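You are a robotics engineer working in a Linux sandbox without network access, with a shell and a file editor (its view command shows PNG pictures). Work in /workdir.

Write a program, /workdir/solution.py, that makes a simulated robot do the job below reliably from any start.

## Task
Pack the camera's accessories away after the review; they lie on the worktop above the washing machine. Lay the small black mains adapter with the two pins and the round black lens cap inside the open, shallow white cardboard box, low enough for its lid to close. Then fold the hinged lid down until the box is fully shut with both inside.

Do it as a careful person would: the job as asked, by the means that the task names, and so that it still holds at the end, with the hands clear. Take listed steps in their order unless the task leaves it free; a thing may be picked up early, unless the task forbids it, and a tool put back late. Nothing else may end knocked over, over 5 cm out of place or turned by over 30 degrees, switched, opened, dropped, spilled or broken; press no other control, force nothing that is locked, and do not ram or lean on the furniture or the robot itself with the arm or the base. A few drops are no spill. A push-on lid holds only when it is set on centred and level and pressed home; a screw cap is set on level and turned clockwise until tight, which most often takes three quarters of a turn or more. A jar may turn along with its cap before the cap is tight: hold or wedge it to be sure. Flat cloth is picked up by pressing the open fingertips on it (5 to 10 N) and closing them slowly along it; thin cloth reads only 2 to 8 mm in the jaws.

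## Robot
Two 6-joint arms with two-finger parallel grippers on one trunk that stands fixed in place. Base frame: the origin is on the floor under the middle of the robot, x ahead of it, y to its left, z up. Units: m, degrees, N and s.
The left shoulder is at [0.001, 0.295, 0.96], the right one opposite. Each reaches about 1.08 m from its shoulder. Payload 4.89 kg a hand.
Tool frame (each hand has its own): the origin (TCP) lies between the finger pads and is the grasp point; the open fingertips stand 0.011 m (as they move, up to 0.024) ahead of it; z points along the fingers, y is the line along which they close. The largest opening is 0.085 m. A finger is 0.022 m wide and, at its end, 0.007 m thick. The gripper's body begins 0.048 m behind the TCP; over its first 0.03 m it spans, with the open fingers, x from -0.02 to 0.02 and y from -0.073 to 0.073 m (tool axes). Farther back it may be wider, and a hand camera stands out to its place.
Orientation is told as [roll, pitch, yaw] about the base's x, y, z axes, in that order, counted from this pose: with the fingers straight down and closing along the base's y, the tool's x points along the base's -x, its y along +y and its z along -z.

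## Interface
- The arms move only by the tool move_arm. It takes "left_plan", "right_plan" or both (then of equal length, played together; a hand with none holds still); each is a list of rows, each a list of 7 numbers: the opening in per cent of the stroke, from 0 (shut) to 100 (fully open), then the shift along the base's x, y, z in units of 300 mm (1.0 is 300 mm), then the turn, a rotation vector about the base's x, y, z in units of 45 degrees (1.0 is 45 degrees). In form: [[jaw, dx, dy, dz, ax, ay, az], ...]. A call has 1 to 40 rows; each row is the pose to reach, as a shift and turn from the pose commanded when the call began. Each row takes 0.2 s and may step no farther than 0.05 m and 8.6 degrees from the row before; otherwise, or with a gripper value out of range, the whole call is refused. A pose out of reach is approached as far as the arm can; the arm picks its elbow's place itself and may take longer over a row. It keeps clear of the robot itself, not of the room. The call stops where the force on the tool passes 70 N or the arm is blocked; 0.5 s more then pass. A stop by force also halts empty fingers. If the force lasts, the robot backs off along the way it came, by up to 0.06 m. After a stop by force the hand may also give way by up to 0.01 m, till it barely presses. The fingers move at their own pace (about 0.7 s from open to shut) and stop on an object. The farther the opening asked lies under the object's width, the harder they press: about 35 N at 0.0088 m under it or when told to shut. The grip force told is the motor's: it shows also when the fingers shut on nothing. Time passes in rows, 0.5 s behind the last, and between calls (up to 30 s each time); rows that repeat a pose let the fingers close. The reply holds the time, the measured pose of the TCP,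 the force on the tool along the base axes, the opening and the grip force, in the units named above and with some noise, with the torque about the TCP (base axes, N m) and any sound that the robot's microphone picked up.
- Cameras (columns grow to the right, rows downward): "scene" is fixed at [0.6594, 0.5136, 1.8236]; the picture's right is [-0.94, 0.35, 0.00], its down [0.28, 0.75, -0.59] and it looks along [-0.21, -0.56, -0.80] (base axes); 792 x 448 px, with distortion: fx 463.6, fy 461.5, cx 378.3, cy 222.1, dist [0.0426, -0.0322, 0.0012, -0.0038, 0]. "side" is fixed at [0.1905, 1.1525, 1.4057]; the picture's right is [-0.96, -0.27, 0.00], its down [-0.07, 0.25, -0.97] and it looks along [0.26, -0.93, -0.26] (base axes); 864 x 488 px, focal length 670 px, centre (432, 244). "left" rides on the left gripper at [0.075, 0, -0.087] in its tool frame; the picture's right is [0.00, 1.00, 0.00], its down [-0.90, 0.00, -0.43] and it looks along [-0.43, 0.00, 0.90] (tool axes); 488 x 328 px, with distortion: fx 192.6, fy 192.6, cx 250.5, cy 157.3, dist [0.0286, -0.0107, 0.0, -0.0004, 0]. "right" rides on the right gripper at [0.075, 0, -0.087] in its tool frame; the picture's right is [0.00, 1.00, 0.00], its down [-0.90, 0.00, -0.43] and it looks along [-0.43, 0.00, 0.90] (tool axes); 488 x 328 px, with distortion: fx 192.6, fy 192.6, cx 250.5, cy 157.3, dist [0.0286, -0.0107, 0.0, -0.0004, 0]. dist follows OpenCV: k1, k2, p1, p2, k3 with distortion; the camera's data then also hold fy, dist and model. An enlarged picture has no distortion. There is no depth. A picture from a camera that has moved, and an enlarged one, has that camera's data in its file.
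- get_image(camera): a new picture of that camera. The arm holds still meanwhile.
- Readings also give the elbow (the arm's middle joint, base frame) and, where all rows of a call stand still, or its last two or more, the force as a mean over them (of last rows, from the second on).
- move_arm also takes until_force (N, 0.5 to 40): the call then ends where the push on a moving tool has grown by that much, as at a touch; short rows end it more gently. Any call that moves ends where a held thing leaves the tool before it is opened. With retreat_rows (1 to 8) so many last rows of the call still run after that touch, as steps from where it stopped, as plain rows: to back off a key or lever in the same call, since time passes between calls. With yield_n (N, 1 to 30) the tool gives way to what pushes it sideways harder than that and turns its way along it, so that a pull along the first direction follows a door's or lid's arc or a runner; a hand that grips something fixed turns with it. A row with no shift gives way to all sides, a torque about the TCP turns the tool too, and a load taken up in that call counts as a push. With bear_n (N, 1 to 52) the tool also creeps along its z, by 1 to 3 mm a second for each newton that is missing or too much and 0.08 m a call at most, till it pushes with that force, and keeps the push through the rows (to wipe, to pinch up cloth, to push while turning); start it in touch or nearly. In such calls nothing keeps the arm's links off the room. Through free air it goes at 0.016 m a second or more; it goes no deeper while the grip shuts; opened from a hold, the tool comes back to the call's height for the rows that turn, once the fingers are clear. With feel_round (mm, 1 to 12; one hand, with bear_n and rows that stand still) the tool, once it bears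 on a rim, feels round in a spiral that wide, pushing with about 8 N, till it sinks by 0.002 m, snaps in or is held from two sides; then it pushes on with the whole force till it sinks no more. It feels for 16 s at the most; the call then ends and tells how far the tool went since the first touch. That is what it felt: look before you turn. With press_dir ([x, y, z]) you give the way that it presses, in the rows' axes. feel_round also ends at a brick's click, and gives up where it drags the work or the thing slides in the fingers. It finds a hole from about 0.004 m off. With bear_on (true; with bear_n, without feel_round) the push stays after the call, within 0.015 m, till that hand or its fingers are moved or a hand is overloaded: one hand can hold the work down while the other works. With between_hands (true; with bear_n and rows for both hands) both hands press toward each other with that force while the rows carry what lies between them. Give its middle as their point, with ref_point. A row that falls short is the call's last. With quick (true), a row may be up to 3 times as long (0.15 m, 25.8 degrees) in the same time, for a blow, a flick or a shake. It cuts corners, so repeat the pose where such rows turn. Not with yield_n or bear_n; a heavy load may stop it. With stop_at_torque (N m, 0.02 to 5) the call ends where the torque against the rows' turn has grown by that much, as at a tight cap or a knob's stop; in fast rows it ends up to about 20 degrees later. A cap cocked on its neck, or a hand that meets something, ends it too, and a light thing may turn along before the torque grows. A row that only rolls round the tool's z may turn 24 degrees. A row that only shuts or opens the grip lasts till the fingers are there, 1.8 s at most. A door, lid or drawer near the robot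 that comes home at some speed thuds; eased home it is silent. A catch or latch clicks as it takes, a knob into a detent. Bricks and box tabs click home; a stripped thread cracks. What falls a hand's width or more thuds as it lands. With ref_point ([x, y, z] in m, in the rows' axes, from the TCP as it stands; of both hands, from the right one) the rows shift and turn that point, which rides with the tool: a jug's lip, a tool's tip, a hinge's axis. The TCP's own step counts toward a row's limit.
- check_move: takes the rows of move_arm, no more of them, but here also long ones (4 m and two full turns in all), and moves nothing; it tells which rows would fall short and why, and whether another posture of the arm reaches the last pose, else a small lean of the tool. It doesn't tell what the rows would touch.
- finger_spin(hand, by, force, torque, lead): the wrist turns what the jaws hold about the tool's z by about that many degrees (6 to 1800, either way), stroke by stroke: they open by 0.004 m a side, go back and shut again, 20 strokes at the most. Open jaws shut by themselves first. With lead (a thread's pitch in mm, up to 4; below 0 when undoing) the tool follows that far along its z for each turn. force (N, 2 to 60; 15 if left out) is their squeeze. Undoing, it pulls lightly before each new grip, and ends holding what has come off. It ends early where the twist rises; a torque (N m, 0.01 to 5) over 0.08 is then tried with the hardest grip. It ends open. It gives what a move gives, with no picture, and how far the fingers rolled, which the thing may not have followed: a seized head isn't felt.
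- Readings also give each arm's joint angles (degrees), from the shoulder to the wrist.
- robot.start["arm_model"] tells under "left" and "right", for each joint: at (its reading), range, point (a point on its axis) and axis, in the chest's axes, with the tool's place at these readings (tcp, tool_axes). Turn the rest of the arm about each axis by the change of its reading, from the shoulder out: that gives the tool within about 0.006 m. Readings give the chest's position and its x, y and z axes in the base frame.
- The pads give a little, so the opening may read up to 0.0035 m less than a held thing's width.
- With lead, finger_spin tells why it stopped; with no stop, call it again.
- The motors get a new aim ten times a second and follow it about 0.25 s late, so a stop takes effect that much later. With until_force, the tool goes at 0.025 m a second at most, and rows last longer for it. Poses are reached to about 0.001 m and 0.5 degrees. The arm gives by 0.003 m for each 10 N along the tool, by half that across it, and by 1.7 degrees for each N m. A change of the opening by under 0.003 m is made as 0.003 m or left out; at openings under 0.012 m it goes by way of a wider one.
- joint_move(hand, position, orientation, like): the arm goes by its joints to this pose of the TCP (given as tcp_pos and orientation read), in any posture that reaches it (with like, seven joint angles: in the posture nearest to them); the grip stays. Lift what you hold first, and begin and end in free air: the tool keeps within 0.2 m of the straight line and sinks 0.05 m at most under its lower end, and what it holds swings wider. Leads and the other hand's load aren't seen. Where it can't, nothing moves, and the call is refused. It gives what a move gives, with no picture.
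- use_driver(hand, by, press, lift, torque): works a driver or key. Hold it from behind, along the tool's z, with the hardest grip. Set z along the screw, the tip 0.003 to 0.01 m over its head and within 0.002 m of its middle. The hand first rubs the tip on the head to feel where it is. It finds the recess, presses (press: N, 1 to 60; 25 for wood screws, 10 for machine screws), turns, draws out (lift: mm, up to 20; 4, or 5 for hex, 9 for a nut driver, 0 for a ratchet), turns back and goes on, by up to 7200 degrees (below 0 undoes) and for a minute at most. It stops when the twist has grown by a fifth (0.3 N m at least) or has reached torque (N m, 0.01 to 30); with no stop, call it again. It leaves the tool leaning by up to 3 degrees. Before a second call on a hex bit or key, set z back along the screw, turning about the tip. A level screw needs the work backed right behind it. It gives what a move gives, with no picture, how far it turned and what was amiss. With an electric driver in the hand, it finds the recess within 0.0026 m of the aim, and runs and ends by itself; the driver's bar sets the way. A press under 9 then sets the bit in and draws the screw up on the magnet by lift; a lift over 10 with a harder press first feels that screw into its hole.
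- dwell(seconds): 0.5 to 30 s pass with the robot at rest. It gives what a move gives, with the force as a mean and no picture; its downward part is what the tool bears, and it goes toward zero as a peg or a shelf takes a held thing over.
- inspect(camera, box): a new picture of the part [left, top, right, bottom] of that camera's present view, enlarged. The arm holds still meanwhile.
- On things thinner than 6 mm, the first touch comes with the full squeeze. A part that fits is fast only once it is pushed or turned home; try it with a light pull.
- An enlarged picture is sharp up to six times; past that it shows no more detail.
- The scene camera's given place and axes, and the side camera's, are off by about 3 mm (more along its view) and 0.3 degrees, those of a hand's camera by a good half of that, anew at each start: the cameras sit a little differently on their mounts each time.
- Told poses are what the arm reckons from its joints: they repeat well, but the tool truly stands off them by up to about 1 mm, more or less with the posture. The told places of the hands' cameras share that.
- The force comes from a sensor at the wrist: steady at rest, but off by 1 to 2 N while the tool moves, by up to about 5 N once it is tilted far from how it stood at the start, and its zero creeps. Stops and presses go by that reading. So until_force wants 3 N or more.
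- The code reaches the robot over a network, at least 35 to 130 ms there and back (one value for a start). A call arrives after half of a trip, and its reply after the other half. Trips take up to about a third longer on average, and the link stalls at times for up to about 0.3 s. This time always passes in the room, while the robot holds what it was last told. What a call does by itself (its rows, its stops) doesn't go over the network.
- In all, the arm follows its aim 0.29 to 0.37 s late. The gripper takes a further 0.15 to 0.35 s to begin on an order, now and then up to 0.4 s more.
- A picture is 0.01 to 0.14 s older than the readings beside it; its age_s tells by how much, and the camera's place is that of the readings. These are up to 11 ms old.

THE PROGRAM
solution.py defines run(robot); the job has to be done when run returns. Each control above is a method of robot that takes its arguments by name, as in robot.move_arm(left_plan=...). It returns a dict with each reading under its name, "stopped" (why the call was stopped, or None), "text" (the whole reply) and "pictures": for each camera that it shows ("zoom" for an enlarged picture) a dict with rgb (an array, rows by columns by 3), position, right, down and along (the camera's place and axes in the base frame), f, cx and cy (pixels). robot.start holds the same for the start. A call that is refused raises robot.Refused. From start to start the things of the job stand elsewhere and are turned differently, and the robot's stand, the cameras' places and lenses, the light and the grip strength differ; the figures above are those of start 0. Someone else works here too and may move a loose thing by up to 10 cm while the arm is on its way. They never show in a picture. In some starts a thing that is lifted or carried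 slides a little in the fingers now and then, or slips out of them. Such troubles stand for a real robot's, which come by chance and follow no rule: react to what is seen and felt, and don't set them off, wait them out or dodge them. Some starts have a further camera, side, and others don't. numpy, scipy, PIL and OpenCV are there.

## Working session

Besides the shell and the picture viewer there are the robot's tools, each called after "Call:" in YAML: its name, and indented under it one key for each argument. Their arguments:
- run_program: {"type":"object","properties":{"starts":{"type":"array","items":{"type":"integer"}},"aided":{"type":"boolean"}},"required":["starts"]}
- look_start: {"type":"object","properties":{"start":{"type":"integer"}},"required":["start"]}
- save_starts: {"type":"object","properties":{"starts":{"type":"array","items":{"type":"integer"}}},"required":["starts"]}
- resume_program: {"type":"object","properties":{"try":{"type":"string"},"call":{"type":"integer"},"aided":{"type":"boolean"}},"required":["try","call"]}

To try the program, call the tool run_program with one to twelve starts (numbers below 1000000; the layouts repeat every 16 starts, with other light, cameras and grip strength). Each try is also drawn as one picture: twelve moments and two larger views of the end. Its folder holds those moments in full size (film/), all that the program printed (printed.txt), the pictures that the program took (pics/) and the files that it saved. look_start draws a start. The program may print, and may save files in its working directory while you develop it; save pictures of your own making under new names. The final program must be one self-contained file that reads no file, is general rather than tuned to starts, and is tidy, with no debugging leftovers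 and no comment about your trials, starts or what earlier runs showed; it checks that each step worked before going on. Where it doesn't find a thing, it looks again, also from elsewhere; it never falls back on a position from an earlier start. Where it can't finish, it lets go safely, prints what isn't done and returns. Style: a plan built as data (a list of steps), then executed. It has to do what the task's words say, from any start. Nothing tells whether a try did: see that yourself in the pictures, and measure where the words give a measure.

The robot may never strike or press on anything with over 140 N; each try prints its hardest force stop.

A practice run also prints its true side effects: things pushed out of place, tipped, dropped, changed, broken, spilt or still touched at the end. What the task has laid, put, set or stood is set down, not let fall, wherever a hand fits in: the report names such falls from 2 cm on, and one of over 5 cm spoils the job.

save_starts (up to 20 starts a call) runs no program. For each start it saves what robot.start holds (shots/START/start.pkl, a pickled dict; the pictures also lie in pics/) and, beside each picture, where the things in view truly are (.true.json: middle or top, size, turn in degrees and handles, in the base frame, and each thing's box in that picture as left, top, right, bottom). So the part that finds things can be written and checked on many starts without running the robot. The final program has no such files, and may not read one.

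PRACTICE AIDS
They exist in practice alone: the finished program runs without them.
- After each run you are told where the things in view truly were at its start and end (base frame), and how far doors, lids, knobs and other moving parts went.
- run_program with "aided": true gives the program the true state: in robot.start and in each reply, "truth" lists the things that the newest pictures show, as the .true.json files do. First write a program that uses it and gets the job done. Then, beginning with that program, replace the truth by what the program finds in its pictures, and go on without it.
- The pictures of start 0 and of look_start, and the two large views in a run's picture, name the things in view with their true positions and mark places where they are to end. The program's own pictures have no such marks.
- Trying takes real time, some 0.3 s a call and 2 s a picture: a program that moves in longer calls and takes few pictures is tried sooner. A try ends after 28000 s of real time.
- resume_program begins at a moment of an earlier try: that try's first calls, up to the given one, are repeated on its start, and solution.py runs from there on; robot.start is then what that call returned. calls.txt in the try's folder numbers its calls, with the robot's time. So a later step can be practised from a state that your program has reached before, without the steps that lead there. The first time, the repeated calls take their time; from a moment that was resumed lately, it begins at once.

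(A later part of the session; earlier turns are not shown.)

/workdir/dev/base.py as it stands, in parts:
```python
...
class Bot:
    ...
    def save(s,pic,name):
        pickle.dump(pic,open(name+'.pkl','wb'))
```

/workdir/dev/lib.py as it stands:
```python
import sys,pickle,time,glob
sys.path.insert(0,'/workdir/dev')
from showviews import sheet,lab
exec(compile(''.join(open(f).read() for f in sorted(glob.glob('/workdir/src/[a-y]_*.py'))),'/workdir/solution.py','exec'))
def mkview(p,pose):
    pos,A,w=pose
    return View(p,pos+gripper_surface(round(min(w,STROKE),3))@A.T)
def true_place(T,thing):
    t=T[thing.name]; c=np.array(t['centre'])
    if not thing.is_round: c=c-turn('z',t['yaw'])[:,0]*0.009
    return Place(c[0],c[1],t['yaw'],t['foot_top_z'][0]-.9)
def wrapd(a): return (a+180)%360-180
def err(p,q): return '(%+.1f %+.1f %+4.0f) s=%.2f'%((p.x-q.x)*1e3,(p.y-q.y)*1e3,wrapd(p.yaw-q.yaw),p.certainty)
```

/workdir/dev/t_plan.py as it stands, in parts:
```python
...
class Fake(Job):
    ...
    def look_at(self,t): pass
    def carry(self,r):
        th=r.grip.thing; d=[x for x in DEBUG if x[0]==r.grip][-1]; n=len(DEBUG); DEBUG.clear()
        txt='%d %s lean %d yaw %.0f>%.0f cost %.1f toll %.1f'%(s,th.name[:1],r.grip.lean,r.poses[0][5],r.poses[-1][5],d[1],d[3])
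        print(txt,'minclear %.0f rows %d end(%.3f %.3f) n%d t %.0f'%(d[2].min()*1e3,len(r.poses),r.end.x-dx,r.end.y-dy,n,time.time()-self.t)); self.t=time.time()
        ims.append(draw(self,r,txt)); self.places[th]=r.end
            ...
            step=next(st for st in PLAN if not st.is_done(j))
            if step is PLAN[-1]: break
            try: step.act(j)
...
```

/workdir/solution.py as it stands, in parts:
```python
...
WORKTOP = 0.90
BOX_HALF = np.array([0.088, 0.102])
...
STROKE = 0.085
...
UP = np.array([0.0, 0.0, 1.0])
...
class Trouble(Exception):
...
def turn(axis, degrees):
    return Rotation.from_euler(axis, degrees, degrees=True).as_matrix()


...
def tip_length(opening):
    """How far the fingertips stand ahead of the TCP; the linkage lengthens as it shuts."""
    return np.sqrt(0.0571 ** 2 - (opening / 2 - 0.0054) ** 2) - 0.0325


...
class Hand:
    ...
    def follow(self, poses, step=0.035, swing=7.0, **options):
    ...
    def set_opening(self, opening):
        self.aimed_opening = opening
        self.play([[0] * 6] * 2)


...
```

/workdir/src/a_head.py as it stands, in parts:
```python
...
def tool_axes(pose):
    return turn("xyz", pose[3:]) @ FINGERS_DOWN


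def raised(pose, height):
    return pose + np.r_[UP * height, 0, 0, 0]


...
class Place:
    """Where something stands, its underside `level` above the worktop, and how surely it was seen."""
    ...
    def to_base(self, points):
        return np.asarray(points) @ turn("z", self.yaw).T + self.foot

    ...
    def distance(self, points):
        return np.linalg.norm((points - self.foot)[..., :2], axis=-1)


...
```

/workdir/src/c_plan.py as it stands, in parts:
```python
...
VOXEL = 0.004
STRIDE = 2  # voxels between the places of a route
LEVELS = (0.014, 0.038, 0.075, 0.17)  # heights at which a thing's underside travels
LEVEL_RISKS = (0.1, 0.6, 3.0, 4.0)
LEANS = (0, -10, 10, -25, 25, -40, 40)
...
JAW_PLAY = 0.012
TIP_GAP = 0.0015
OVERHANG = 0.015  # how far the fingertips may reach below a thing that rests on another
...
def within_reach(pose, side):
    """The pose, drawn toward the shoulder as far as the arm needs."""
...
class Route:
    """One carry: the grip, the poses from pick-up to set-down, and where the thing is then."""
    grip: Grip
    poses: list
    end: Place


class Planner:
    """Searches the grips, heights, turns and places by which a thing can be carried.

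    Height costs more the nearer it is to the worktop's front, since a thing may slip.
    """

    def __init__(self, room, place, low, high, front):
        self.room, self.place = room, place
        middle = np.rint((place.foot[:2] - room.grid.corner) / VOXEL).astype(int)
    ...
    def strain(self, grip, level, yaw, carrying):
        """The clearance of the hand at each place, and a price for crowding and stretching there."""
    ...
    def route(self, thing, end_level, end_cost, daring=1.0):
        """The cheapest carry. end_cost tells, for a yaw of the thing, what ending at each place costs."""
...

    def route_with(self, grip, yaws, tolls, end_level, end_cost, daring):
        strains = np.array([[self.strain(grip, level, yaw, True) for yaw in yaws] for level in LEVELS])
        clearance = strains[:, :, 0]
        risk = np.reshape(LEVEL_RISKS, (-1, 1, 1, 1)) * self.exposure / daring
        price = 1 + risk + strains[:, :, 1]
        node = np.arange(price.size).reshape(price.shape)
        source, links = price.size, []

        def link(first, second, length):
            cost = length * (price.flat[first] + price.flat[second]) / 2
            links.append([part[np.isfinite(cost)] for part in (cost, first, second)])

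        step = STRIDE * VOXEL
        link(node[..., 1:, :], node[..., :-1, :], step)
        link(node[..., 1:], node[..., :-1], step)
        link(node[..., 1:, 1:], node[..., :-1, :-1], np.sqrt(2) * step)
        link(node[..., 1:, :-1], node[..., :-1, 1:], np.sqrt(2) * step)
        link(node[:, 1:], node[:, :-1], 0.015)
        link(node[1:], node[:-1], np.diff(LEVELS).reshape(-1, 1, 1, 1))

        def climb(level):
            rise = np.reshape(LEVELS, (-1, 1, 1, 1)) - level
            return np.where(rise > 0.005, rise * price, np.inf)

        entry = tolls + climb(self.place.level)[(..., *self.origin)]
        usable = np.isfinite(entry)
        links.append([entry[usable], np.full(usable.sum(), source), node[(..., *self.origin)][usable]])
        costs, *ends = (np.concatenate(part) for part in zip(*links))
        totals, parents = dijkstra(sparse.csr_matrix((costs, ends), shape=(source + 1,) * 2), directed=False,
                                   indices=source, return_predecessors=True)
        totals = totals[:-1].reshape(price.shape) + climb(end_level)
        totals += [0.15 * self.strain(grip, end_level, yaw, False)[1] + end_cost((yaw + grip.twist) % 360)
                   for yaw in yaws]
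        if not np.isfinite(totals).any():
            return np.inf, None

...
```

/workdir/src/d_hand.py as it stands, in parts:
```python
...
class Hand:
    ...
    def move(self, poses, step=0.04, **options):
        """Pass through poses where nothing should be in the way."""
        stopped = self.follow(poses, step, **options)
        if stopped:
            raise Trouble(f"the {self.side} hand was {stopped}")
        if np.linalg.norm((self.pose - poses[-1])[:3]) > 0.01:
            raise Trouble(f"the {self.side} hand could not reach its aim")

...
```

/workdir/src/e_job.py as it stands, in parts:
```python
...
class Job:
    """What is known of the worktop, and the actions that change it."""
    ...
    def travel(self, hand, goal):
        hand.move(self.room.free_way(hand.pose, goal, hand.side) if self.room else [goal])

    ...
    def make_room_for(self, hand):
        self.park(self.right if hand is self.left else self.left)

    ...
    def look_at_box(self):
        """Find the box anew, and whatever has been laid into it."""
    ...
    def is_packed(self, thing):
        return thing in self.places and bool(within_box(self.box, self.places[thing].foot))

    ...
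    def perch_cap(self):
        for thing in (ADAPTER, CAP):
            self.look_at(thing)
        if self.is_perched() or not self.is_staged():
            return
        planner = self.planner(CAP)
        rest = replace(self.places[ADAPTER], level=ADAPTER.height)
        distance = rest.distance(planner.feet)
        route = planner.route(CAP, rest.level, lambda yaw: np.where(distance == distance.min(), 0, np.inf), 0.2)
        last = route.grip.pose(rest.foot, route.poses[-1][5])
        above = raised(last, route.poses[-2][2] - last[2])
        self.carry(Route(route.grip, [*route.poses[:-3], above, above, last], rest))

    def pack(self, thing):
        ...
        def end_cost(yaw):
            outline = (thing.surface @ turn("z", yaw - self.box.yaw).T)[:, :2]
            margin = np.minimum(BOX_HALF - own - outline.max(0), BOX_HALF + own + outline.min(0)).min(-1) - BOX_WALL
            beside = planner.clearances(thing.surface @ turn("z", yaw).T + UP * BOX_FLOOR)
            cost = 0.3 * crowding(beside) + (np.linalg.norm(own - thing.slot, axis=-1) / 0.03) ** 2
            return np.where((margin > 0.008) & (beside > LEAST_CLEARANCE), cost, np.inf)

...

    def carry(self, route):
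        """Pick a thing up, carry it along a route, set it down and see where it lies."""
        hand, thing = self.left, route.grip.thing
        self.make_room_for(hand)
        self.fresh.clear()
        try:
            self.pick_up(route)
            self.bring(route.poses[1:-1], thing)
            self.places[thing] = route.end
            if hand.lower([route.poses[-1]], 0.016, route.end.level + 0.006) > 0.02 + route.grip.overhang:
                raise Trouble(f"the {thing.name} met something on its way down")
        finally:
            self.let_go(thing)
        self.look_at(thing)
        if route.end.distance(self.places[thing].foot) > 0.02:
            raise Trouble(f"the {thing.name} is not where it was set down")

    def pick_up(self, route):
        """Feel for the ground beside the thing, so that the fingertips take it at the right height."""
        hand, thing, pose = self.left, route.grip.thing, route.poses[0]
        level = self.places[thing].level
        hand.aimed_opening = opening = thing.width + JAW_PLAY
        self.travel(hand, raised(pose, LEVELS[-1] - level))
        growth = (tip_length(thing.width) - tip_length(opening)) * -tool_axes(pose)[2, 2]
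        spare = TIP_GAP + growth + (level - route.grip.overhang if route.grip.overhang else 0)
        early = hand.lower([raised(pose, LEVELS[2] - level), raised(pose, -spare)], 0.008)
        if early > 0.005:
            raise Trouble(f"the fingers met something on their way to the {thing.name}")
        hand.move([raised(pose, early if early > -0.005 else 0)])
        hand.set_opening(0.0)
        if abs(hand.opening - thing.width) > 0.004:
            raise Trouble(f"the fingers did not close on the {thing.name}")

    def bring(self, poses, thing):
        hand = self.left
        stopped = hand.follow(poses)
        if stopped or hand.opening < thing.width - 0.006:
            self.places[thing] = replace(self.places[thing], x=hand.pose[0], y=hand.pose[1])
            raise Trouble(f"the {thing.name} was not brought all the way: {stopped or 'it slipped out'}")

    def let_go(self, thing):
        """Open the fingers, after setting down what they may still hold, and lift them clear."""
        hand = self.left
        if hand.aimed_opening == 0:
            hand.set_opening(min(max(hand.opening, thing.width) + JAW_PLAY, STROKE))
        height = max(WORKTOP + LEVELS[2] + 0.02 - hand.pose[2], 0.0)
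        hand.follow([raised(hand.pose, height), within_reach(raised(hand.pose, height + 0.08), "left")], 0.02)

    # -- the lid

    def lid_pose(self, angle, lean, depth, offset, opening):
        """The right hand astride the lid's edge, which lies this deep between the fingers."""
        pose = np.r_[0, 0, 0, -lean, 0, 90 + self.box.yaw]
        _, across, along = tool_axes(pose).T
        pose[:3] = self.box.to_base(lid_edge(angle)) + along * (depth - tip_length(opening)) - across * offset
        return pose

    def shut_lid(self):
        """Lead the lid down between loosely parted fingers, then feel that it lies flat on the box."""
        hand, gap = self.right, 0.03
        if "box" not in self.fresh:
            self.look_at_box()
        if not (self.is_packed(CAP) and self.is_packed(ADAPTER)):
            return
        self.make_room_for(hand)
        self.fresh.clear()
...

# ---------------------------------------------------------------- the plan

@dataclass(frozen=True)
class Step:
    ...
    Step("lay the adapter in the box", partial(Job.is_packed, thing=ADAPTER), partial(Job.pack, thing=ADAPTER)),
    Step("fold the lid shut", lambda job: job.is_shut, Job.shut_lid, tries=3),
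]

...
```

View /workdir/m1.png

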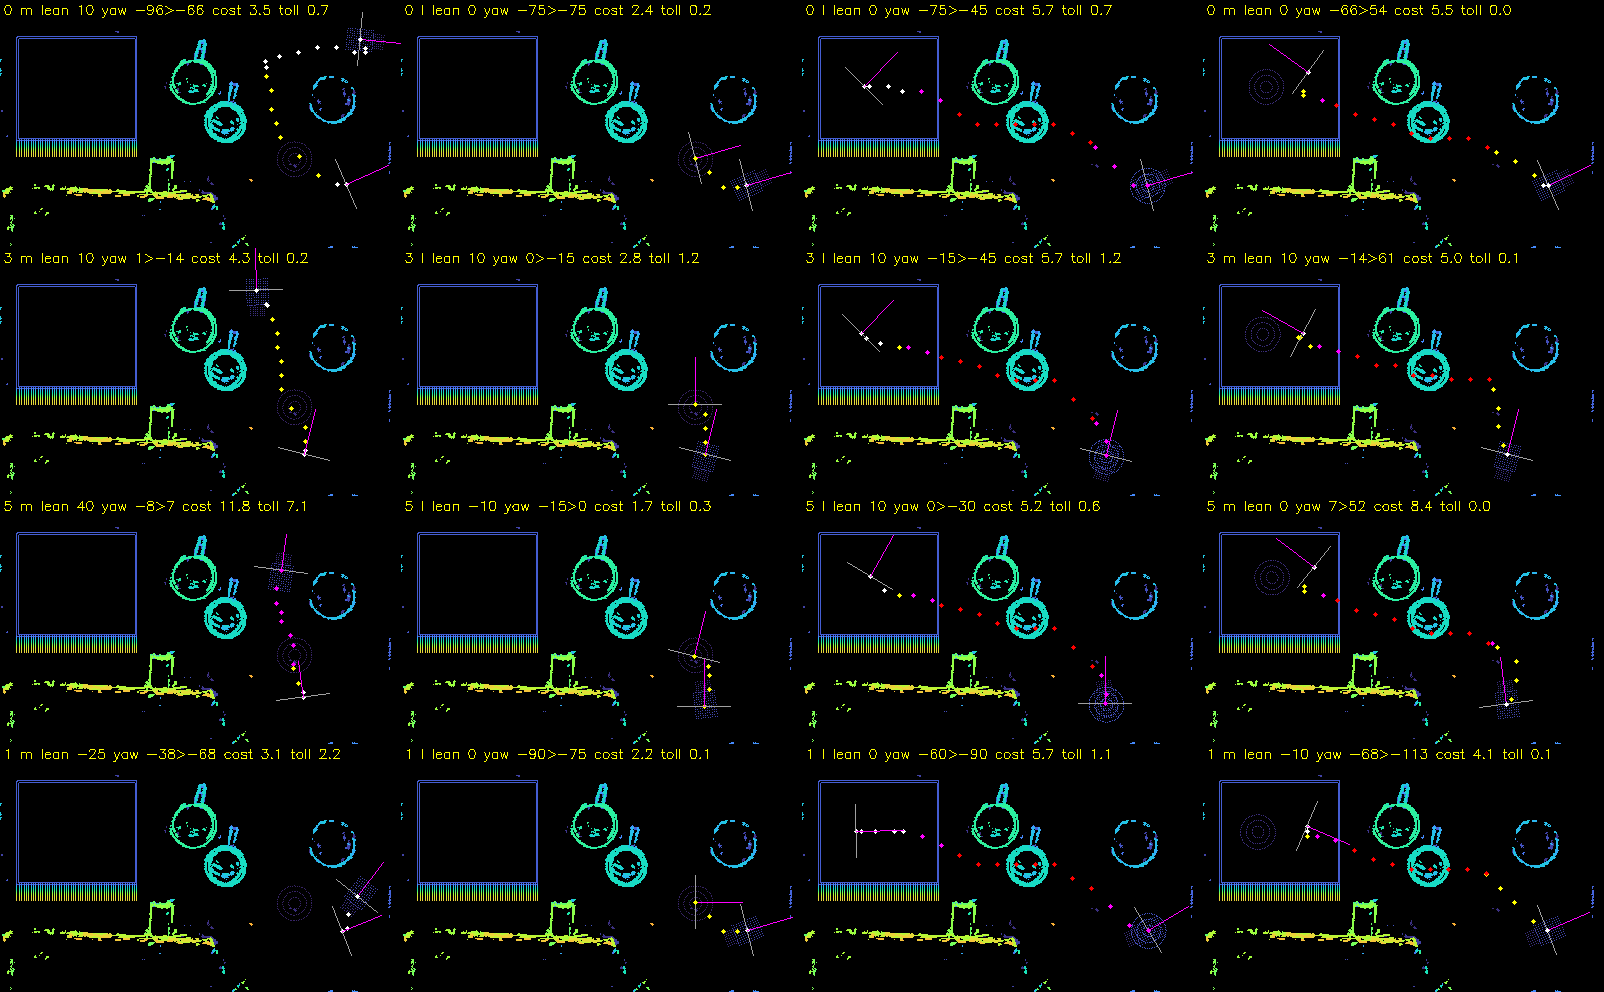

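```bash
cd /workdir; python - <<'E'
import re
def sub(f,a,b):
    s=open(f).read(); assert s.count(a)==1,(f,a,s.count(a)); open(f,'w').write(s.replace(a,b))
f='src/c_plan.py'
sub(f,'''    """One carry: the grip, the poses from pick-up to set-down, and where the thing is then."""
    grip: Grip
    poses: list
    end: Place
''','''    """One carry: the grip, the thing's places before and after, and the poses in between."""
    grip: Grip
    start: Place
    way: list
    end: Place

    @property
    def first_pose(self):
        return self.grip.pose(self.start.foot, self.way[0][5])

    @property
    def last_pose(self):
        lift = self.grip.overhang if self.end.level < OVERHANG else 0.0
        return self.grip.pose(self.end.foot + UP * lift, self.way[-1][5])

    def back_from(self, pose):
        passed = np.linalg.norm((np.array(self.way) - pose)[:, :3], axis=1).argmin()
        return Route(self.grip, self.start, self.way[passed::-1], self.start)
''')
s=open(f).read()
a=s.index('    def route_with'); 
s=s[:a]+'''    def route_with(self, grip, yaws, tolls, end_level, end_cost, daring):
        usable = np.array(LEVELS) - grip.overhang > max(self.place.level, end_level) + 0.012
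        levels, risks = (np.array(values)[usable].reshape(-1, 1, 1, 1) for values in (LEVELS, LEVEL_RISKS))
        strains = np.array([[self.strain(grip, level, yaw, True) for yaw in yaws] for level in levels.flat])
        clearance, price = strains[:, :, 0], 1 + strains[:, :, 1] + risks * self.exposure / daring

        entry = np.full(price.shape, np.inf)
        entry[(..., *self.origin)] = tolls + ((levels - self.place.level) * price)[(..., *self.origin)]
        leave = (levels - end_level) * price + [
            0.15 * self.strain(grip, end_level, yaw, False)[1] + end_cost((yaw + grip.twist) % 360) for yaw in yaws]
        cost, path = cheapest_path(price, np.diff(levels, axis=0), entry, leave)
        if not np.isfinite(cost):
            return cost, None

        h, t, i, j = np.unravel_index(path, price.shape)
        feet = self.feet[i, j] + np.outer(levels.flat[h], UP)
        feet[:, :2] += (self.place.foot - self.feet[tuple(self.origin)])[:2]
        way, effort = [], 0.0
        for n, node in enumerate(path):
            effort += STRIDE * VOXEL / min(clearance.flat[node], 0.032)
            is_corner = n in (0, len(path) - 1) or not h[n - 1] == h[n] == h[n + 1]
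            if is_corner or effort >= 1:
                way += [grip.pose(feet[n], yaws[t[n]])] * (2 if is_corner else 1)
                effort = 0.0
        DEBUG.append((grip, cost, clearance.flat[path], tolls[t[0]]))
        return cost, Route(grip, self.place, way, Place(*feet[-1, :2], yaws[t[-1]] + grip.twist, end_level))
DEBUG=[]
'''
s=s.replace('''class Planner:''','''def cheapest_path(price, rises, entry, leave):
    """The best path through a lattice of heights, turns, rows and columns with these prices per metre."""
    node, source, step = np.arange(price.size).reshape(price.shape), price.size, STRIDE * VOXEL
    neighbours = ((node[1:], node[:-1], rises), (node[:, 1:], node[:, :-1], 0.015),
                  (node[..., 1:, :], node[..., :-1, :], step), (node[..., 1:], node[..., :-1], step),
                  (node[..., 1:, 1:], node[..., :-1, :-1], np.sqrt(2) * step),
                  (node[..., 1:, :-1], node[..., :-1, 1:], np.sqrt(2) * step))
    links = [(length * (price.flat[one] + price.flat[other]) / 2, one, other) for one, other, length in neighbours]
    links.append((entry, np.full_like(node, source), node))
    costs, *ends = (np.concatenate([link[part][np.isfinite(link[0])] for link in links]) for part in range(3))
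    totals, parents = dijkstra(sparse.csr_matrix((costs, ends), shape=(source + 1,) * 2), directed=False,
                               indices=source, return_predecessors=True)
    totals = totals[:-1] + leave.ravel()
    path = [totals.argmin()]
    while 0 <= parents[path[0]] < source:
        path.insert(0, parents[path[0]])
    return totals.min(), path


class Planner:''')
s=s.replace('LEVEL_RISKS = (0.1, 0.6, 3.0, 4.0)','LEVEL_RISKS = (0.1, 0.6, 4.0, 5.0)')
open(f,'w').write(s)
f='src/e_job.py'
sub(f,'''        last = route.grip.pose(rest.foot, route.poses[-1][5])
        above = raised(last, route.poses[-2][2] - last[2])
        self.carry(Route(route.grip, [*route.poses[:-3], above, above, last], rest))
''','''        self.carry(replace(route, end=rest))
''')
s=open(f).read()
a=s.index('    def carry(self'); b=s.index('    # -- the lid')
s=s[:a]+'''    def carry(self, route):
        """Pick a thing up, carry it along a route, set it down and see where it lies."""
        thing = route.grip.thing
        self.make_room_for(self.left)
        self.fresh.clear()
        try:
            self.pick_up(route)
            if not self.deliver(route):
                self.deliver(route.back_from(self.left.pose))
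                raise Trouble(f"the {thing.name} met something on its way and was taken back")
        finally:
            self.let_go(thing)
        self.look_at(thing)
        if route.end.distance(self.places[thing].foot) > 0.02:
            raise Trouble(f"the {thing.name} is not where it was set down")

    def pick_up(self, route):
        """Feel for the ground beside the thing, so that the fingertips take it at the right height."""
        hand, thing, pose, level = self.left, route.grip.thing, route.first_pose, route.start.level
        hand.aimed_opening = opening = thing.width + JAW_PLAY
        self.travel(hand, raised(pose, LEVELS[-1] - level))
        growth = (tip_length(thing.width) - tip_length(opening)) * -tool_axes(pose)[2, 2]
        spare = TIP_GAP + growth + (level - route.grip.overhang if route.grip.overhang else 0.0)
        early = hand.lower([raised(pose, LEVELS[2] - level), raised(pose, -spare)], 0.008)
        if early > 0.005:
            raise Trouble(f"the fingers met something on their way to the {thing.name}")
        hand.move([raised(pose, early if early > -0.005 else 0.0)])
        hand.set_opening(0.0)
        if abs(hand.opening - thing.width) > 0.004:
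            raise Trouble(f"the fingers did not close on the {thing.name}")

    def deliver(self, route):
        """Bring the held thing to rest at the route's end; returns whether nothing was in the way."""
        hand, thing = self.left, route.grip.thing
        arrived = not hand.follow(route.way)
        if arrived:
            arrived = hand.lower([route.last_pose], 0.014, route.end.level + 0.006) < 0.022
        if hand.opening < thing.width - 0.006 or "left the tool" in (hand.readings["stopped"] or ""):
            self.places[thing] = replace(route.start, x=hand.pose[0], y=hand.pose[1], level=0.0)
            raise Trouble(f"the {thing.name} slipped out of the fingers")
        self.places[thing] = route.end
        return arrived

    def let_go(self, thing):
        """Open the fingers and lift them clear."""
        hand = self.left
        if hand.aimed_opening == 0:
            hand.set_opening(min(max(hand.opening, thing.width) + JAW_PLAY, STROKE))
        height = max(WORKTOP + LEVELS[2] + 0.02 - hand.pose[2], 0.0)
        hand.follow([raised(hand.pose, height), within_reach(raised(hand.pose, height + 0.08), "left")], 0.025)

'''+s[b:]
a=s.index('    def shut_lid'); b=s.index('\n# ---------------------------------------------------------------- the plan')
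s=s[:a]+'''    def fold_lid(self):
        """Lead the lid down between loosely parted fingers, so that it neither falls nor drags the box."""
        hand, gap = self.right, 0.03
        if "box" not in self.fresh:
            self.look_at_box()
        if not (self.is_packed(CAP) and self.is_packed(ADAPTER)):
            return
        self.make_room_for(hand)
        self.fresh.clear()
        hand.aimed_opening = 0.045
        above, astride = (self.lid_pose(self.lid_angle, 15, depth, -0.004, 0.045) for depth in (-0.035, 0.02))
        self.travel(hand, above)
        if hand.follow([astride], until_force=5):
            hand.move([above])
            raise Trouble("the fingers met the lid's edge")
        hand.aimed_opening = gap
        arc = [self.lid_pose(angle, np.interp(angle, [8, 75], [55, 15]), np.interp(angle, [6, 30], [0.011, 0.018]),
                             np.interp(angle, [30, 75], [gap / 2, 0]), gap)
               for angle in np.linspace(self.lid_angle - 4, 6, 22)]
        drawing_out = [self.lid_pose(angle, 55, depth, gap / 2, gap)
                       for angle, depth in ((4, 0.008), (2.5, 0.005), (1, 0.002), (0, -0.002), (0, -0.008))]
        hand.move(arc)
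        hand.move(drawing_out, 0.001)
        self.lid_angle = 0.0
        clear = self.lid_pose(0, 55, -0.04, gap / 2 + 0.012, gap)
        hand.move([clear, raised(clear, 0.06)])

    def press_lid(self):
        """Touch the lid near its free edge: it is shut if it is felt at the height of the rim."""
        hand = self.right
        top = self.box.to_base([0.02 - BOX_HALF[0], 0.0, SHUT_HEIGHT + tip_length(hand.aimed_opening)])
        touch = np.r_[top, 0, 0, 90 + self.box.yaw]
        hand.move([raised(touch, 0.07)])
        early = hand.lower([touch], 0.012, 0.008)
        hand.move([raised(touch, 0.07)])
        if early < -0.005:
            self.look_at_box()
            raise Trouble("the lid has not come down")
        if early > 0.004:
            raise Trouble("the lid does not lie flat on the box")
        self.is_shut = True

'''+s[b:]
s=s.replace('''    Step("fold the lid shut", lambda job: job.is_shut, Job.shut_lid, tries=3),
''','''    Step("fold the lid down", lambda job: job.lid_angle == 0, Job.fold_lid, tries=3),
    Step("make sure that the box is shut", lambda job: job.is_shut, Job.press_lid, tries=3),
''')
open(f,'w').write(s)
sub('dev/t_plan.py','''    def carry(self,r):
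''','''    def carry(self,r):
        object.__setattr__(r,'poses',[r.first_pose,*r.way,r.last_pose])
''')
sub('dev/t_plan.py','PLAN[-1]','PLAN[-2]')
E
cat > dev/suffix.py <<'E'


# ======== dev logging
import pickle,time
_T={}; _V=[]; _EV=[]; _t=[0.0]
def LOG(*a):
    with open('log.txt','a') as f: print('%.0f'%_t[0],*a,file=f)
class Proxy:
    def __init__(s,r): s._r=r; s.start=r.start; s.Refused=r.Refused; s._note(r.start)
    def _note(s,r):
        _t[0]=r.get('t',_t[0])
        for t in r.get('truth',[]): _T[t['name']]=t
    def inspect(s,**k):
        r=s._r.inspect(**k); s._note(r); s.last=r['pictures']['zoom']; return r
    def move_arm(s,**k):
        r=s._r.move_arm(**k); s._note(r); h='left' if 'left_plan' in k else 'right'
        LOG(' ',h[0],len(k[h+'_plan']),r[h+'_tcp_pos'],r[h+'_orientation'],'F',r[h+'_contact_force'],'w',r[h+'_opening'],(r['stopped'] or '')[:80],*[l for l in r['text'].split('\n') if 'heard' in l])
        return r
_view=Hand.view
def view(self,part):
    v=_view(self,part); v.number=len(_V); _V.append((self.robot.last,(self.pose[:3],tool_axes(self.pose),self.opening))); return v
Hand.view=view
def _fmt(p): return '(%.4f %.4f %.0f L%.3f c%.2f)'%(p.x,p.y,p.yaw,p.level,p.certainty)
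_bp=Job.best_place
def best_place(self,thing,views,grid,allowed=True):
    p=_bp(self,thing,views,grid,allowed); t=_T.get(thing.name); e=''
    if t:
        c=np.array(t['centre'])-(0 if thing.is_round else turn('z',t['yaw'])[:,0]*.009)
        e='err %+.1f %+.1f yaw %+.0f L%.3f tilt %d'%((p.x-c[0])*1e3,(p.y-c[1])*1e3,0 if thing.is_round else (p.yaw-t['yaw']+180)%360-180,t['foot_top_z'][0]-.9,t['tilt'])
    LOG('SEE',thing.name,len(views),_fmt(p),e); _EV.append((thing.name,[v.number for v in views],dict(_T))); return p
Job.best_place=best_place
_ml=measure_lid
def measure_lid(views,box):
    a=_ml(views,box); t=_T.get('camera box'); LOG('BOX',_fmt(box),a,*(t and (t['centre'],t['yaw'],_T['camera box lid']['now']) or ())); _EV.append(('box',[v.number for v in views],dict(_T))); return a
_carry=Job.carry
def carry(self,r):
    d=[x for x in DEBUG if x[0]==r.grip][-1]; DEBUG.clear()
    LOG('CARRY',r.grip.thing.name,'lean',r.grip.lean,'yaw %.0f>%.0f cost %.1f toll %.1f clear %.0f top %.3f'%(r.way[0][5],r.way[-1][5],d[1],d[3],d[2].min()*1e3,max(p[2] for p in r.way)),_fmt(r.end))
    np.save('fixtures.npy',self.fixtures); _carry(self,r)
Job.carry=carry
_lower=Hand.lower
def lower(self,*a):
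    e=_lower(self,*a); LOG('EARLY %.1f'%(e*1e3)); return e
Hand.lower=lower
_run=run
def run(robot):
    try: _run(Proxy(robot))
    finally: pickle.dump((_V,_EV),open('looks.pkl','wb'))
E
cat > mk.sh <<'E'
#!/bin/bash
cd /workdir
if [ "$1" = final ]; then cat src/[a-y]_*.py | grep -v 'DEBUG' > solution.py; else cat src/[a-y]_*.py dev/suffix.py > solution.py; fi
python -m py_compile solution.py && wc -l solution.py
E
chmod +x mk.sh; ./mk.sh; (M=1 python dev/t_plan.py 2 4 6 7 8 9 > /tmp/o1 2>&1 & M=2 python dev/t_plan.py 10 11 12 13 14 15 > /tmp/o2 2>&1; wait); cat /tmp/o1 /tmp/o2
```

```text
1052 solution.py
2 m lean -10 yaw -67>-142 cost 4.5 toll 2.5 minclear 14 rows 22 end(0.807 0.182) n7 t 6
2 l lean -10 yaw -15>30 cost 2.1 toll 0.3 minclear 16 rows 10 end(0.807 0.182) n5 t 5
2 l lean -10 yaw 45>45 cost 6.7 toll 0.8 minclear 24 rows 28 end(0.591 -0.234) n5 t 3
2 m lean 10 yaw 38>53 cost 6.0 toll 0.1 minclear 16 rows 35 end(0.583 -0.154) n9 t 6
4 m lean -10 yaw -92>-137 cost 3.0 toll 0.7 minclear 15 rows 25 end(0.804 0.193) n5 t 5
4 l lean -10 yaw -15>30 cost 2.2 toll 0.3 minclear 16 rows 10 end(0.804 0.193) n5 t 6
4 l lean -10 yaw 45>45 cost 6.9 toll 0.8 minclear 20 rows 28 end(0.596 -0.231) n5 t 3
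4 m lean -10 yaw -137>-62 cost 7.2 toll 0.1 minclear 20 rows 34 end(0.572 -0.167) n7 t 4
6 m lean -25 yaw 6>-69 cost 3.1 toll 2.3 minclear 24 rows 7 end(0.764 0.252) n2 t 3
6 l lean 0 yaw -90>-75 cost 2.2 toll 0.1 minclear 16 rows 9 end(0.764 0.252) n5 t 5
6 l lean 0 yaw -75>-45 cost 7.2 toll 1.1 minclear 24 rows 28 end(0.596 -0.228) n5 t 3
6 m lean 0 yaw 111>96 cost 6.7 toll 0.0 minclear 17 rows 33 end(0.596 -0.164) n14 t 8
7 m lean 0 yaw -103>-148 cost 2.0 toll 0.1 minclear 20 rows 23 end(0.809 0.174) n8 t 6
7 l lean -10 yaw -15>-150 cost 3.0 toll 0.5 minclear 16 rows 13 end(0.809 0.174) n5 t 6
7 l lean 10 yaw 30>-45 cost 7.8 toll 1.6 minclear 23 rows 28 end(0.593 -0.234) n5 t 3
7 m lean 10 yaw 32>-43 cost 6.7 toll 0.1 minclear 20 rows 33 end(0.569 -0.162) n4 t 3
8 m lean -25 yaw -56>34 cost 6.9 toll 1.8 minclear 10 rows 28 end(0.803 0.172) n3 t 4
8 l lean -10 yaw -15>30 cost 2.6 toll 0.3 minclear 16 rows 10 end(0.803 0.172) n5 t 5
8 l lean 0 yaw 30>45 cost 6.9 toll 0.7 minclear 20 rows 28 end(0.595 -0.228) n5 t 3
8 m lean 0 yaw 34>94 cost 6.6 toll 0.0 minclear 17 rows 32 end(0.587 -0.164) n8 t 4
9 m lean -10 yaw -90>-150 cost 1.8 toll 0.2 minclear 20 rows 21 end(0.808 0.179) n3 t 3
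9 l lean -10 yaw -15>15 cost 2.3 toll 0.3 minclear 16 rows 10 end(0.808 0.179) n5 t 5
9 l lean -10 yaw 30>45 cost 6.9 toll 0.8 minclear 23 rows 29 end(0.592 -0.237) n5 t 3
9 m lean 0 yaw 30>90 cost 5.3 toll 0.0 minclear 16 rows 32 end(0.592 -0.149) n11 t 6
10 m lean 10 yaw -91>-76 cost 3.5 toll 0.1 minclear 16 rows 30 end(0.763 0.247) n8 t 7
10 l lean 0 yaw -90>-75 cost 1.7 toll 0.1 minclear 16 rows 9 end(0.763 0.247) n5 t 5
10 l lean 10 yaw -75>-60 cost 6.9 toll 0.8 minclear 24 rows 28 end(0.603 -0.241) n5 t 3
10 m lean 10 yaw 104>59 cost 5.2 toll 0.1 minclear 19 rows 33 end(0.587 -0.161) n12 t 7
11 m lean 0 yaw 21>-84 cost 2.8 toll 0.2 minclear 16 rows 28 end(0.763 0.248) n4 t 4
11 l lean 0 yaw -90>-90 cost 1.5 toll 0.1 minclear 16 rows 9 end(0.763 0.248) n5 t 5
11 l lean 10 yaw -90>-60 cost 6.6 toll 0.6 minclear 24 rows 28 end(0.603 -0.240) n5 t 3
11 m lean -10 yaw -84>-129 cost 4.9 toll 0.1 minclear 20 rows 32 end(0.587 -0.160) n12 t 7
12 m lean -10 yaw -109>-139 cost 2.3 toll 0.1 minclear 20 rows 19 end(0.806 0.180) n8 t 6
12 l lean -10 yaw -15>30 cost 3.2 toll 0.5 minclear 16 rows 10 end(0.806 0.180) n5 t 5
12 l lean -10 yaw 45>45 cost 7.0 toll 0.8 minclear 23 rows 28 end(0.590 -0.228) n5 t 3
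12 m lean 0 yaw -139>-124 cost 7.4 toll 0.0 minclear 20 rows 35 end(0.566 -0.156) n6 t 4
13 m lean -25 yaw -23>-68 cost 1.4 toll 0.7 minclear 28 rows 7 end(0.761 0.251) n2 t 3
13 l lean 10 yaw -75>-60 cost 2.0 toll 0.3 minclear 16 rows 9 end(0.761 0.251) n5 t 6
13 l lean 0 yaw -60>-45 cost 6.7 toll 0.7 minclear 24 rows 27 end(0.593 -0.229) n5 t 3
13 m lean 0 yaw -68>52 cost 7.1 toll 0.0 minclear 18 rows 34 end(0.569 -0.157) n14 t 8
14 m lean 10 yaw -51>9 cost 2.3 toll 0.1 minclear 18 rows 23 end(0.805 0.175) n4 t 4
14 l lean 0 yaw 0>0 cost 2.3 toll 0.6 minclear 16 rows 9 end(0.805 0.175) n5 t 5
14 l lean 10 yaw 0>-45 cost 7.0 toll 1.1 minclear 23 rows 27 end(0.597 -0.233) n5 t 3
14 m lean 10 yaw 9>54 cost 5.9 toll 0.1 minclear 16 rows 33 end(0.581 -0.153) n5 t 3
15 m lean 10 yaw 6>6 cost 4.2 toll 0.1 minclear 18 rows 25 end(0.804 0.173) n5 t 4
15 l lean 10 yaw 0>0 cost 2.6 toll 1.2 minclear 16 rows 9 end(0.804 0.173) n4 t 6
15 l lean 10 yaw 0>-30 cost 6.6 toll 0.6 minclear 23 rows 27 end(0.588 -0.227) n5 t 3
15 m lean 10 yaw 6>81 cost 7.3 toll 0.1 minclear 17 rows 34 end(0.588 -0.163) n3 t 3
```

Call:
run_program:
  starts: [0]
  aided: true

```text
start 0: the program ran to its end; ended at 323 s after 177 calls; force stops 0; side effects: none; picture: runs/016_start0/film.png
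truly, at the start (base frame, m): mains adapter middle [0.518, 0.28, 0.912], turned 84.0 degrees; camera box inside top [0.6, -0.21, 0.903], turned -90.0 degrees; lens cap middle [0.72, 0.16, 0.905], turned -90.0 degrees; camera box lid middle [0.7, -0.21, 1.026], turned to 98.0 degrees (shut 0.0, open 150.0); right heat dial middle [0.801, -0.262, 1.192], turned to 0.0 degrees (shut 0.0, open 300.0); latte mug middle [0.571, -0.007, 0.964], turned 166.0 degrees; fryer timer dial middle [0.806, -0.154, 1.192], turned to 0.0 degrees (shut 0.0, open 300.0)
truly, at the end (base frame, m): mains adapter middle [0.579, -0.157, 0.916], turned -126.0 degrees; camera box inside top [0.6, -0.21, 0.903], turned -90.0 degrees; lens cap middle [0.602, -0.239, 0.908], turned -69.0 degrees; camera box lid middle [0.6, -0.21, 0.939], turned to -0.0 degrees (shut 0.0, open 150.0); right heat dial middle [0.801, -0.262, 1.192], turned to 0.0 degrees (shut 0.0, open 300.0); tumbler middle [0.62, 0.225, 0.946], turned -90.0 degrees; camera box middle [0.6, -0.21, 0.918], turned -90.0 degrees; fryer timer dial middle [0.806, -0.154, 1.192], turned to 0.0 degrees (shut 0.0, open 300.0); right fryer drawer middle [0.818, -0.271, 0.996], slid to 0.0 (shut 0.0, open 0.2); guide leaflet middle [0.6, -0.155, 0.904], its own corners [[0.548, -0.123, 0.904], [0.552, -0.193, 0.904], [0.652, -0.187, 0.904], [0.648, -0.118, 0.904]], 100% lying open
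truly, parts that move: camera box lid turns from 0 (shut) to 150 (open) degrees: 98 at the start, -0 to 98 on the way, -0 at the end; right heat dial turns from 0 (shut) to 300 (open) degrees: 0 at the start, 0 to 0 on the way, 0 at the end; fryer timer dial turns from 0 (shut) to 300 (open) degrees: 0 at the start, 0 to 0 on the way, 0 at the end; left heat dial turns from 0 (shut) to 300 (open) degrees: 0 at the start, 0 to 0 on the way, 0 at the end; left fryer drawer slides from 0 (shut) to 200 (open) mm: 0 at the start, 0 to 0 on the way, 0 at the end; right fryer drawer slides from 0 (shut) to 200 (open) mm: 0 at the start, 0 to 0 on the way, 0 at the end; tap spout turns from 0 (shut) to 60 (open) degrees: 0 at the start, 0 to 0 on the way, 0 at the end; fridge wall switch turns from -10 (shut) to 10 (open) degrees: 10 at the start, 10 to 10 on the way, 10 at the end
Done.
```

```bash
cd /workdir; grep -v '^[0-9]*   [lr] ' runs/016_start0/log.txt; grep heard runs/016_start0/log.txt
```

```text
36 BOX (0.6004 -0.2056 0 L0.000 c1.45) 97.75 [0.6, -0.21, 0.918] -90.0 98.0
36 SEE lens cap 36 (0.7203 0.1609 0 L0.000 c1.27) err +0.3 +0.9 yaw +0 L0.000 tilt 0
36 SEE mains adapter 36 (0.5167 0.2721 83 L0.000 c1.44) err -0.4 +1.0 yaw -1 L0.000 tilt 0
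64 SEE lens cap 3 (0.7209 0.1607 0 L0.000 c1.87) err +0.9 +0.7 yaw +0 L0.000 tilt 0
69 SEE mains adapter 3 (0.5178 0.2730 85 L0.000 c1.80) err +0.8 +2.0 yaw +1 L0.000 tilt 0
69 CARRY mains adapter lean 10 yaw -95>-80 cost 3.9 toll 1.0 clear 14 top 0.964 (0.7658 0.2490 100 L0.000 c0.00)
88 EARLY 0.3
104 EARLY 14.4
114 SEE mains adapter 3 (0.7675 0.2493 99 L0.000 c2.01) err +1.1 +1.2 yaw +0 L0.000 tilt 0
121 SEE lens cap 3 (0.7214 0.1605 0 L0.000 c1.70) err +1.4 +0.5 yaw +0 L0.000 tilt 0
121 CARRY lens cap lean 0 yaw -75>-75 cost 1.3 toll 0.0 clear 16 top 0.959 (0.7675 0.2493 99 L0.024 c2.01)
138 EARLY 0.9
148 EARLY 1.0
158 SEE lens cap 3 (0.7688 0.2498 0 L0.024 c1.37) err +1.8 +1.8 yaw +0 L0.024 tilt 0
165 BOX (0.6008 -0.2045 0 L0.000 c2.22) 96.5 [0.6, -0.21, 0.918] -90.0 98.0
176 SEE lens cap 3 (0.7686 0.2489 0 L0.024 c1.30) err +1.6 +0.9 yaw +0 L0.024 tilt 0
176 CARRY lens cap lean -10 yaw 105>120 cost 6.7 toll 0.6 clear 20 top 1.077 (0.6006 -0.2391 120 L0.003 c0.00)
193 EARLY 0.6
211 EARLY 0.7
224 BOX (0.6005 -0.2048 0 L0.000 c2.10) 97.0 [0.6, -0.21, 0.918] -90.0 97.9
224 SEE lens cap 3 (0.6024 -0.2373 0 L0.003 c1.79) err +1.4 +1.7 yaw +0 L0.004 tilt 0
234 SEE mains adapter 3 (0.7676 0.2482 99 L0.000 c2.02) err +1.2 +0.1 yaw +0 L0.000 tilt 0
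234 CARRY mains adapter lean 10 yaw -81>54 cost 5.0 toll 0.1 clear 20 top 1.096 (0.5836 -0.1518 234 L0.003 c0.00)
254 EARLY 0.5
272 EARLY 10.6
286 BOX (0.6008 -0.2045 0 L0.000 c2.06) 96.5 [0.6, -0.21, 0.918] -90.0 97.9
286 SEE lens cap 3 (0.6020 -0.2370 0 L0.003 c1.86) err +0.0 +2.0 yaw +0 L0.004 tilt 0
286 SEE mains adapter 3 (0.5854 -0.1471 54 L0.003 c1.51) err +1.1 +2.6 yaw -180 L0.004 tilt 0
319 EARLY -0.7
308   r 22 [0.4982, -0.2048, 0.9672] [-55.2, 0.0, 89.8] F [3.4, -2.1, -1.1] w 0.0304  heard: thud
```

View /workdir/runs/016_start0/film.png

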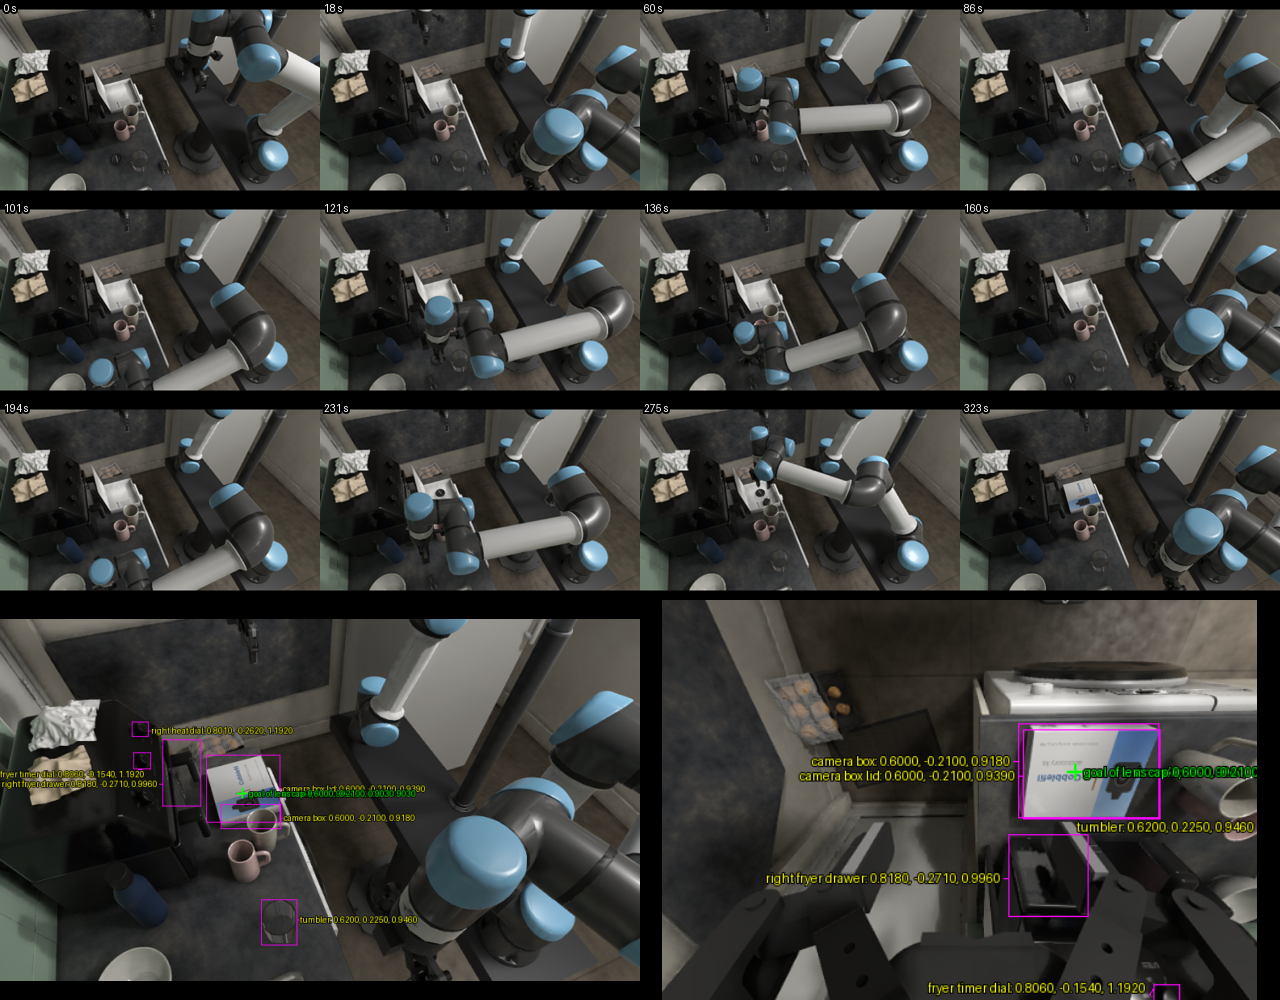

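```bash
cd /workdir; awk '$1>=286' runs/016_start0/log.txt | cut -c1-150; grep -c heard runs/011*/log.txt; awk '$1>=86 && $1<=106 || $1>=254 && $1<=274' runs/016_start0/log.txt | cut -c1-130; grep -h "^right" runs/011_start1/log.txt | tail -12 | cut -c1-150
```

```text
286   r 3 [0.5794, -0.1433, 1.2275] [-0.1, -10.0, 0.3] F [0.9, 1.3, -0.4] w 0.0851 
286 BOX (0.6008 -0.2045 0 L0.000 c2.06) 96.5 [0.6, -0.21, 0.918] -90.0 97.9
286 SEE lens cap 3 (0.6020 -0.2370 0 L0.003 c1.86) err +0.0 +2.0 yaw +0 L0.004 tilt 0
286 SEE mains adapter 3 (0.5854 -0.1471 54 L0.003 c1.51) err +1.1 +2.6 yaw -180 L0.004 tilt 0
294   r 13 [0.6901, -0.2043, 1.168] [-14.8, 0.0, 90.0] F [0.5, 0.2, -0.3] w 0.0451 
297   r 2 [0.7044, -0.2049, 1.1141] [-14.8, 0.0, 90.0] F [0.9, 0.0, -0.5] w 0.0451 
302   r 22 [0.5123, -0.2044, 0.9778] [-55.2, 0.0, 89.9] F [3.6, -1.0, -0.2] w 0.0304 
308   r 22 [0.4982, -0.2048, 0.9672] [-55.2, 0.0, 89.8] F [3.4, -2.1, -1.1] w 0.0304  heard: thud
309   r 4 [0.4953, -0.2048, 0.9694] [-55.2, 0.0, 89.8] F [3.9, -1.1, -1.6] w 0.0304 
310   r 3 [0.476, -0.2045, 1.0575] [-54.6, -0.1, 90.3] F [3.0, -1.2, -1.0] w 0.0301 
313   r 8 [0.5324, -0.2037, 1.0357] [-0.2, -0.1, 90.0] F [0.3, 0.7, 0.1] w 0.0304 
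316   r 3 [0.5333, -0.2049, 0.9757] [-0.1, 0.4, 90.0] F [-0.1, 1.0, 0.3] w 0.0301 
319   r 16 [0.5328, -0.2045, 0.9641] [-0.1, 0.3, 90.1] F [-0.1, -0.2, 0.8] w 0.0304 stopped in row 12 (right hand): the force on the tool changed by a
319 EARLY -0.7
320   r 2 [0.5323, -0.2045, 1.0346] [0.2, -0.4, 90.0] F [0.6, 0.5, -1.0] w 0.0304 
323   r 13 [0.4821, -0.4189, 1.24] [0.1, -5.0, -0.4] F [0.5, 0.8, 0.1] w 0.0851 
runs/011_start1/log.txt:0
runs/011_start2/log.txt:1
runs/011_start21/log.txt:1
runs/011_start4/log.txt:1
runs/011_start7/log.txt:2
runs/011_start8/log.txt:2
runs/011_start9/log.txt:1
86   l 9 [0.5184, 0.2761, 0.9309] [-0.4, -10.1, -95.1] F [0.2, 0.4, -0.2] w 0.0483 
88   l 12 [0.518, 0.2754, 0.9234] [0.2, -10.2, -95.1] F [-0.7, 0.1, 1.0] w 0.0483 stopped in row 9 (left hand): the force on the t
88 EARLY 0.3
89   l 1 [0.5182, 0.2754, 0.9265] [-0.2, -10.1, -95.1] F [-0.9, -0.1, -0.3] w 0.0483 
91   l 2 [0.5182, 0.2754, 0.9265] [-0.3, -10.1, -95.1] F [-1.0, -0.4, 0.0] w 0.0365 
96   l 22 [0.5558, 0.1146, 0.9403] [0.4, -9.8, -35.4] F [0.0, 0.0, 0.4] w 0.036 
101   l 22 [0.7655, 0.252, 0.9407] [0.3, -9.9, -80.2] F [-0.2, -0.8, -0.4] w 0.036 
102   l 1 [0.7656, 0.2518, 0.9407] [0.3, -9.8, -80.2] F [-0.2, -0.8, -0.4] w 0.036 
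103   l 1 [0.7656, 0.2518, 0.9406] [0.3, -9.8, -80.2] F [-0.3, -0.8, 1.9] w 0.036 
104   l 17 [0.7656, 0.2519, 0.9407] [0.0, -10.2, -80.7] F [0.2, -0.5, 0.5] w 0.036 stopped in row 4 (left hand): the force on the 
104 EARLY 14.4
106   l 2 [0.7656, 0.2519, 0.9407] [0.0, -10.2, -80.7] F [0.3, -0.6, -0.3] w 0.048 
254   l 12 [0.767, 0.2502, 0.9236] [-0.1, -10.3, -80.9] F [-0.6, 0.0, -0.1] w 0.0483 stopped in row 10 (left hand): the force on t
254 EARLY 0.5
254   l 1 [0.7675, 0.2512, 0.9269] [0.2, -9.9, -80.4] F [-0.7, -0.3, -1.0] w 0.0483 
256   l 2 [0.7675, 0.2512, 0.927] [0.2, -9.9, -80.4] F [-0.5, -0.3, -0.5] w 0.036 
261   l 22 [0.7166, 0.1436, 1.096] [-0.2, -9.9, 8.8] F [-0.4, -0.5, -1.0] w 0.036 
266   l 22 [0.6249, -0.1628, 0.9647] [-0.3, -10.1, 16.5] F [0.1, -0.6, 0.1] w 0.036 
268   l 7 [0.582, -0.1541, 0.9637] [-0.1, -9.8, 53.8] F [-0.1, -0.6, 0.1] w 0.036 
270   l 2 [0.582, -0.1543, 0.9433] [0.1, -10.3, 54.2] F [0.0, -0.1, 0.6] w 0.036 
272   l 20 [0.5816, -0.1545, 0.9399] [0.0, -10.3, 54.2] F [-0.2, -0.7, 2.8] w 0.036 stopped in row 8 (left hand): the force on the
272 EARLY 10.6
273   l 2 [0.582, -0.1538, 0.9393] [0.0, -10.3, 54.2] F [-0.1, -0.5, 1.1] w 0.048 
right t 4.0 [0.4952, -0.1605, 1.2657] [0.0, -14.7, 0.0] F [0.3, 1.0, -0.1] w 0.0851 0.1 None []
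right t 6.4 [0.509, -0.3869, 1.235] [0.0, -15.5, 19.8] F [1.0, 0.5, -0.5] w 0.0851 0.2 None []
```

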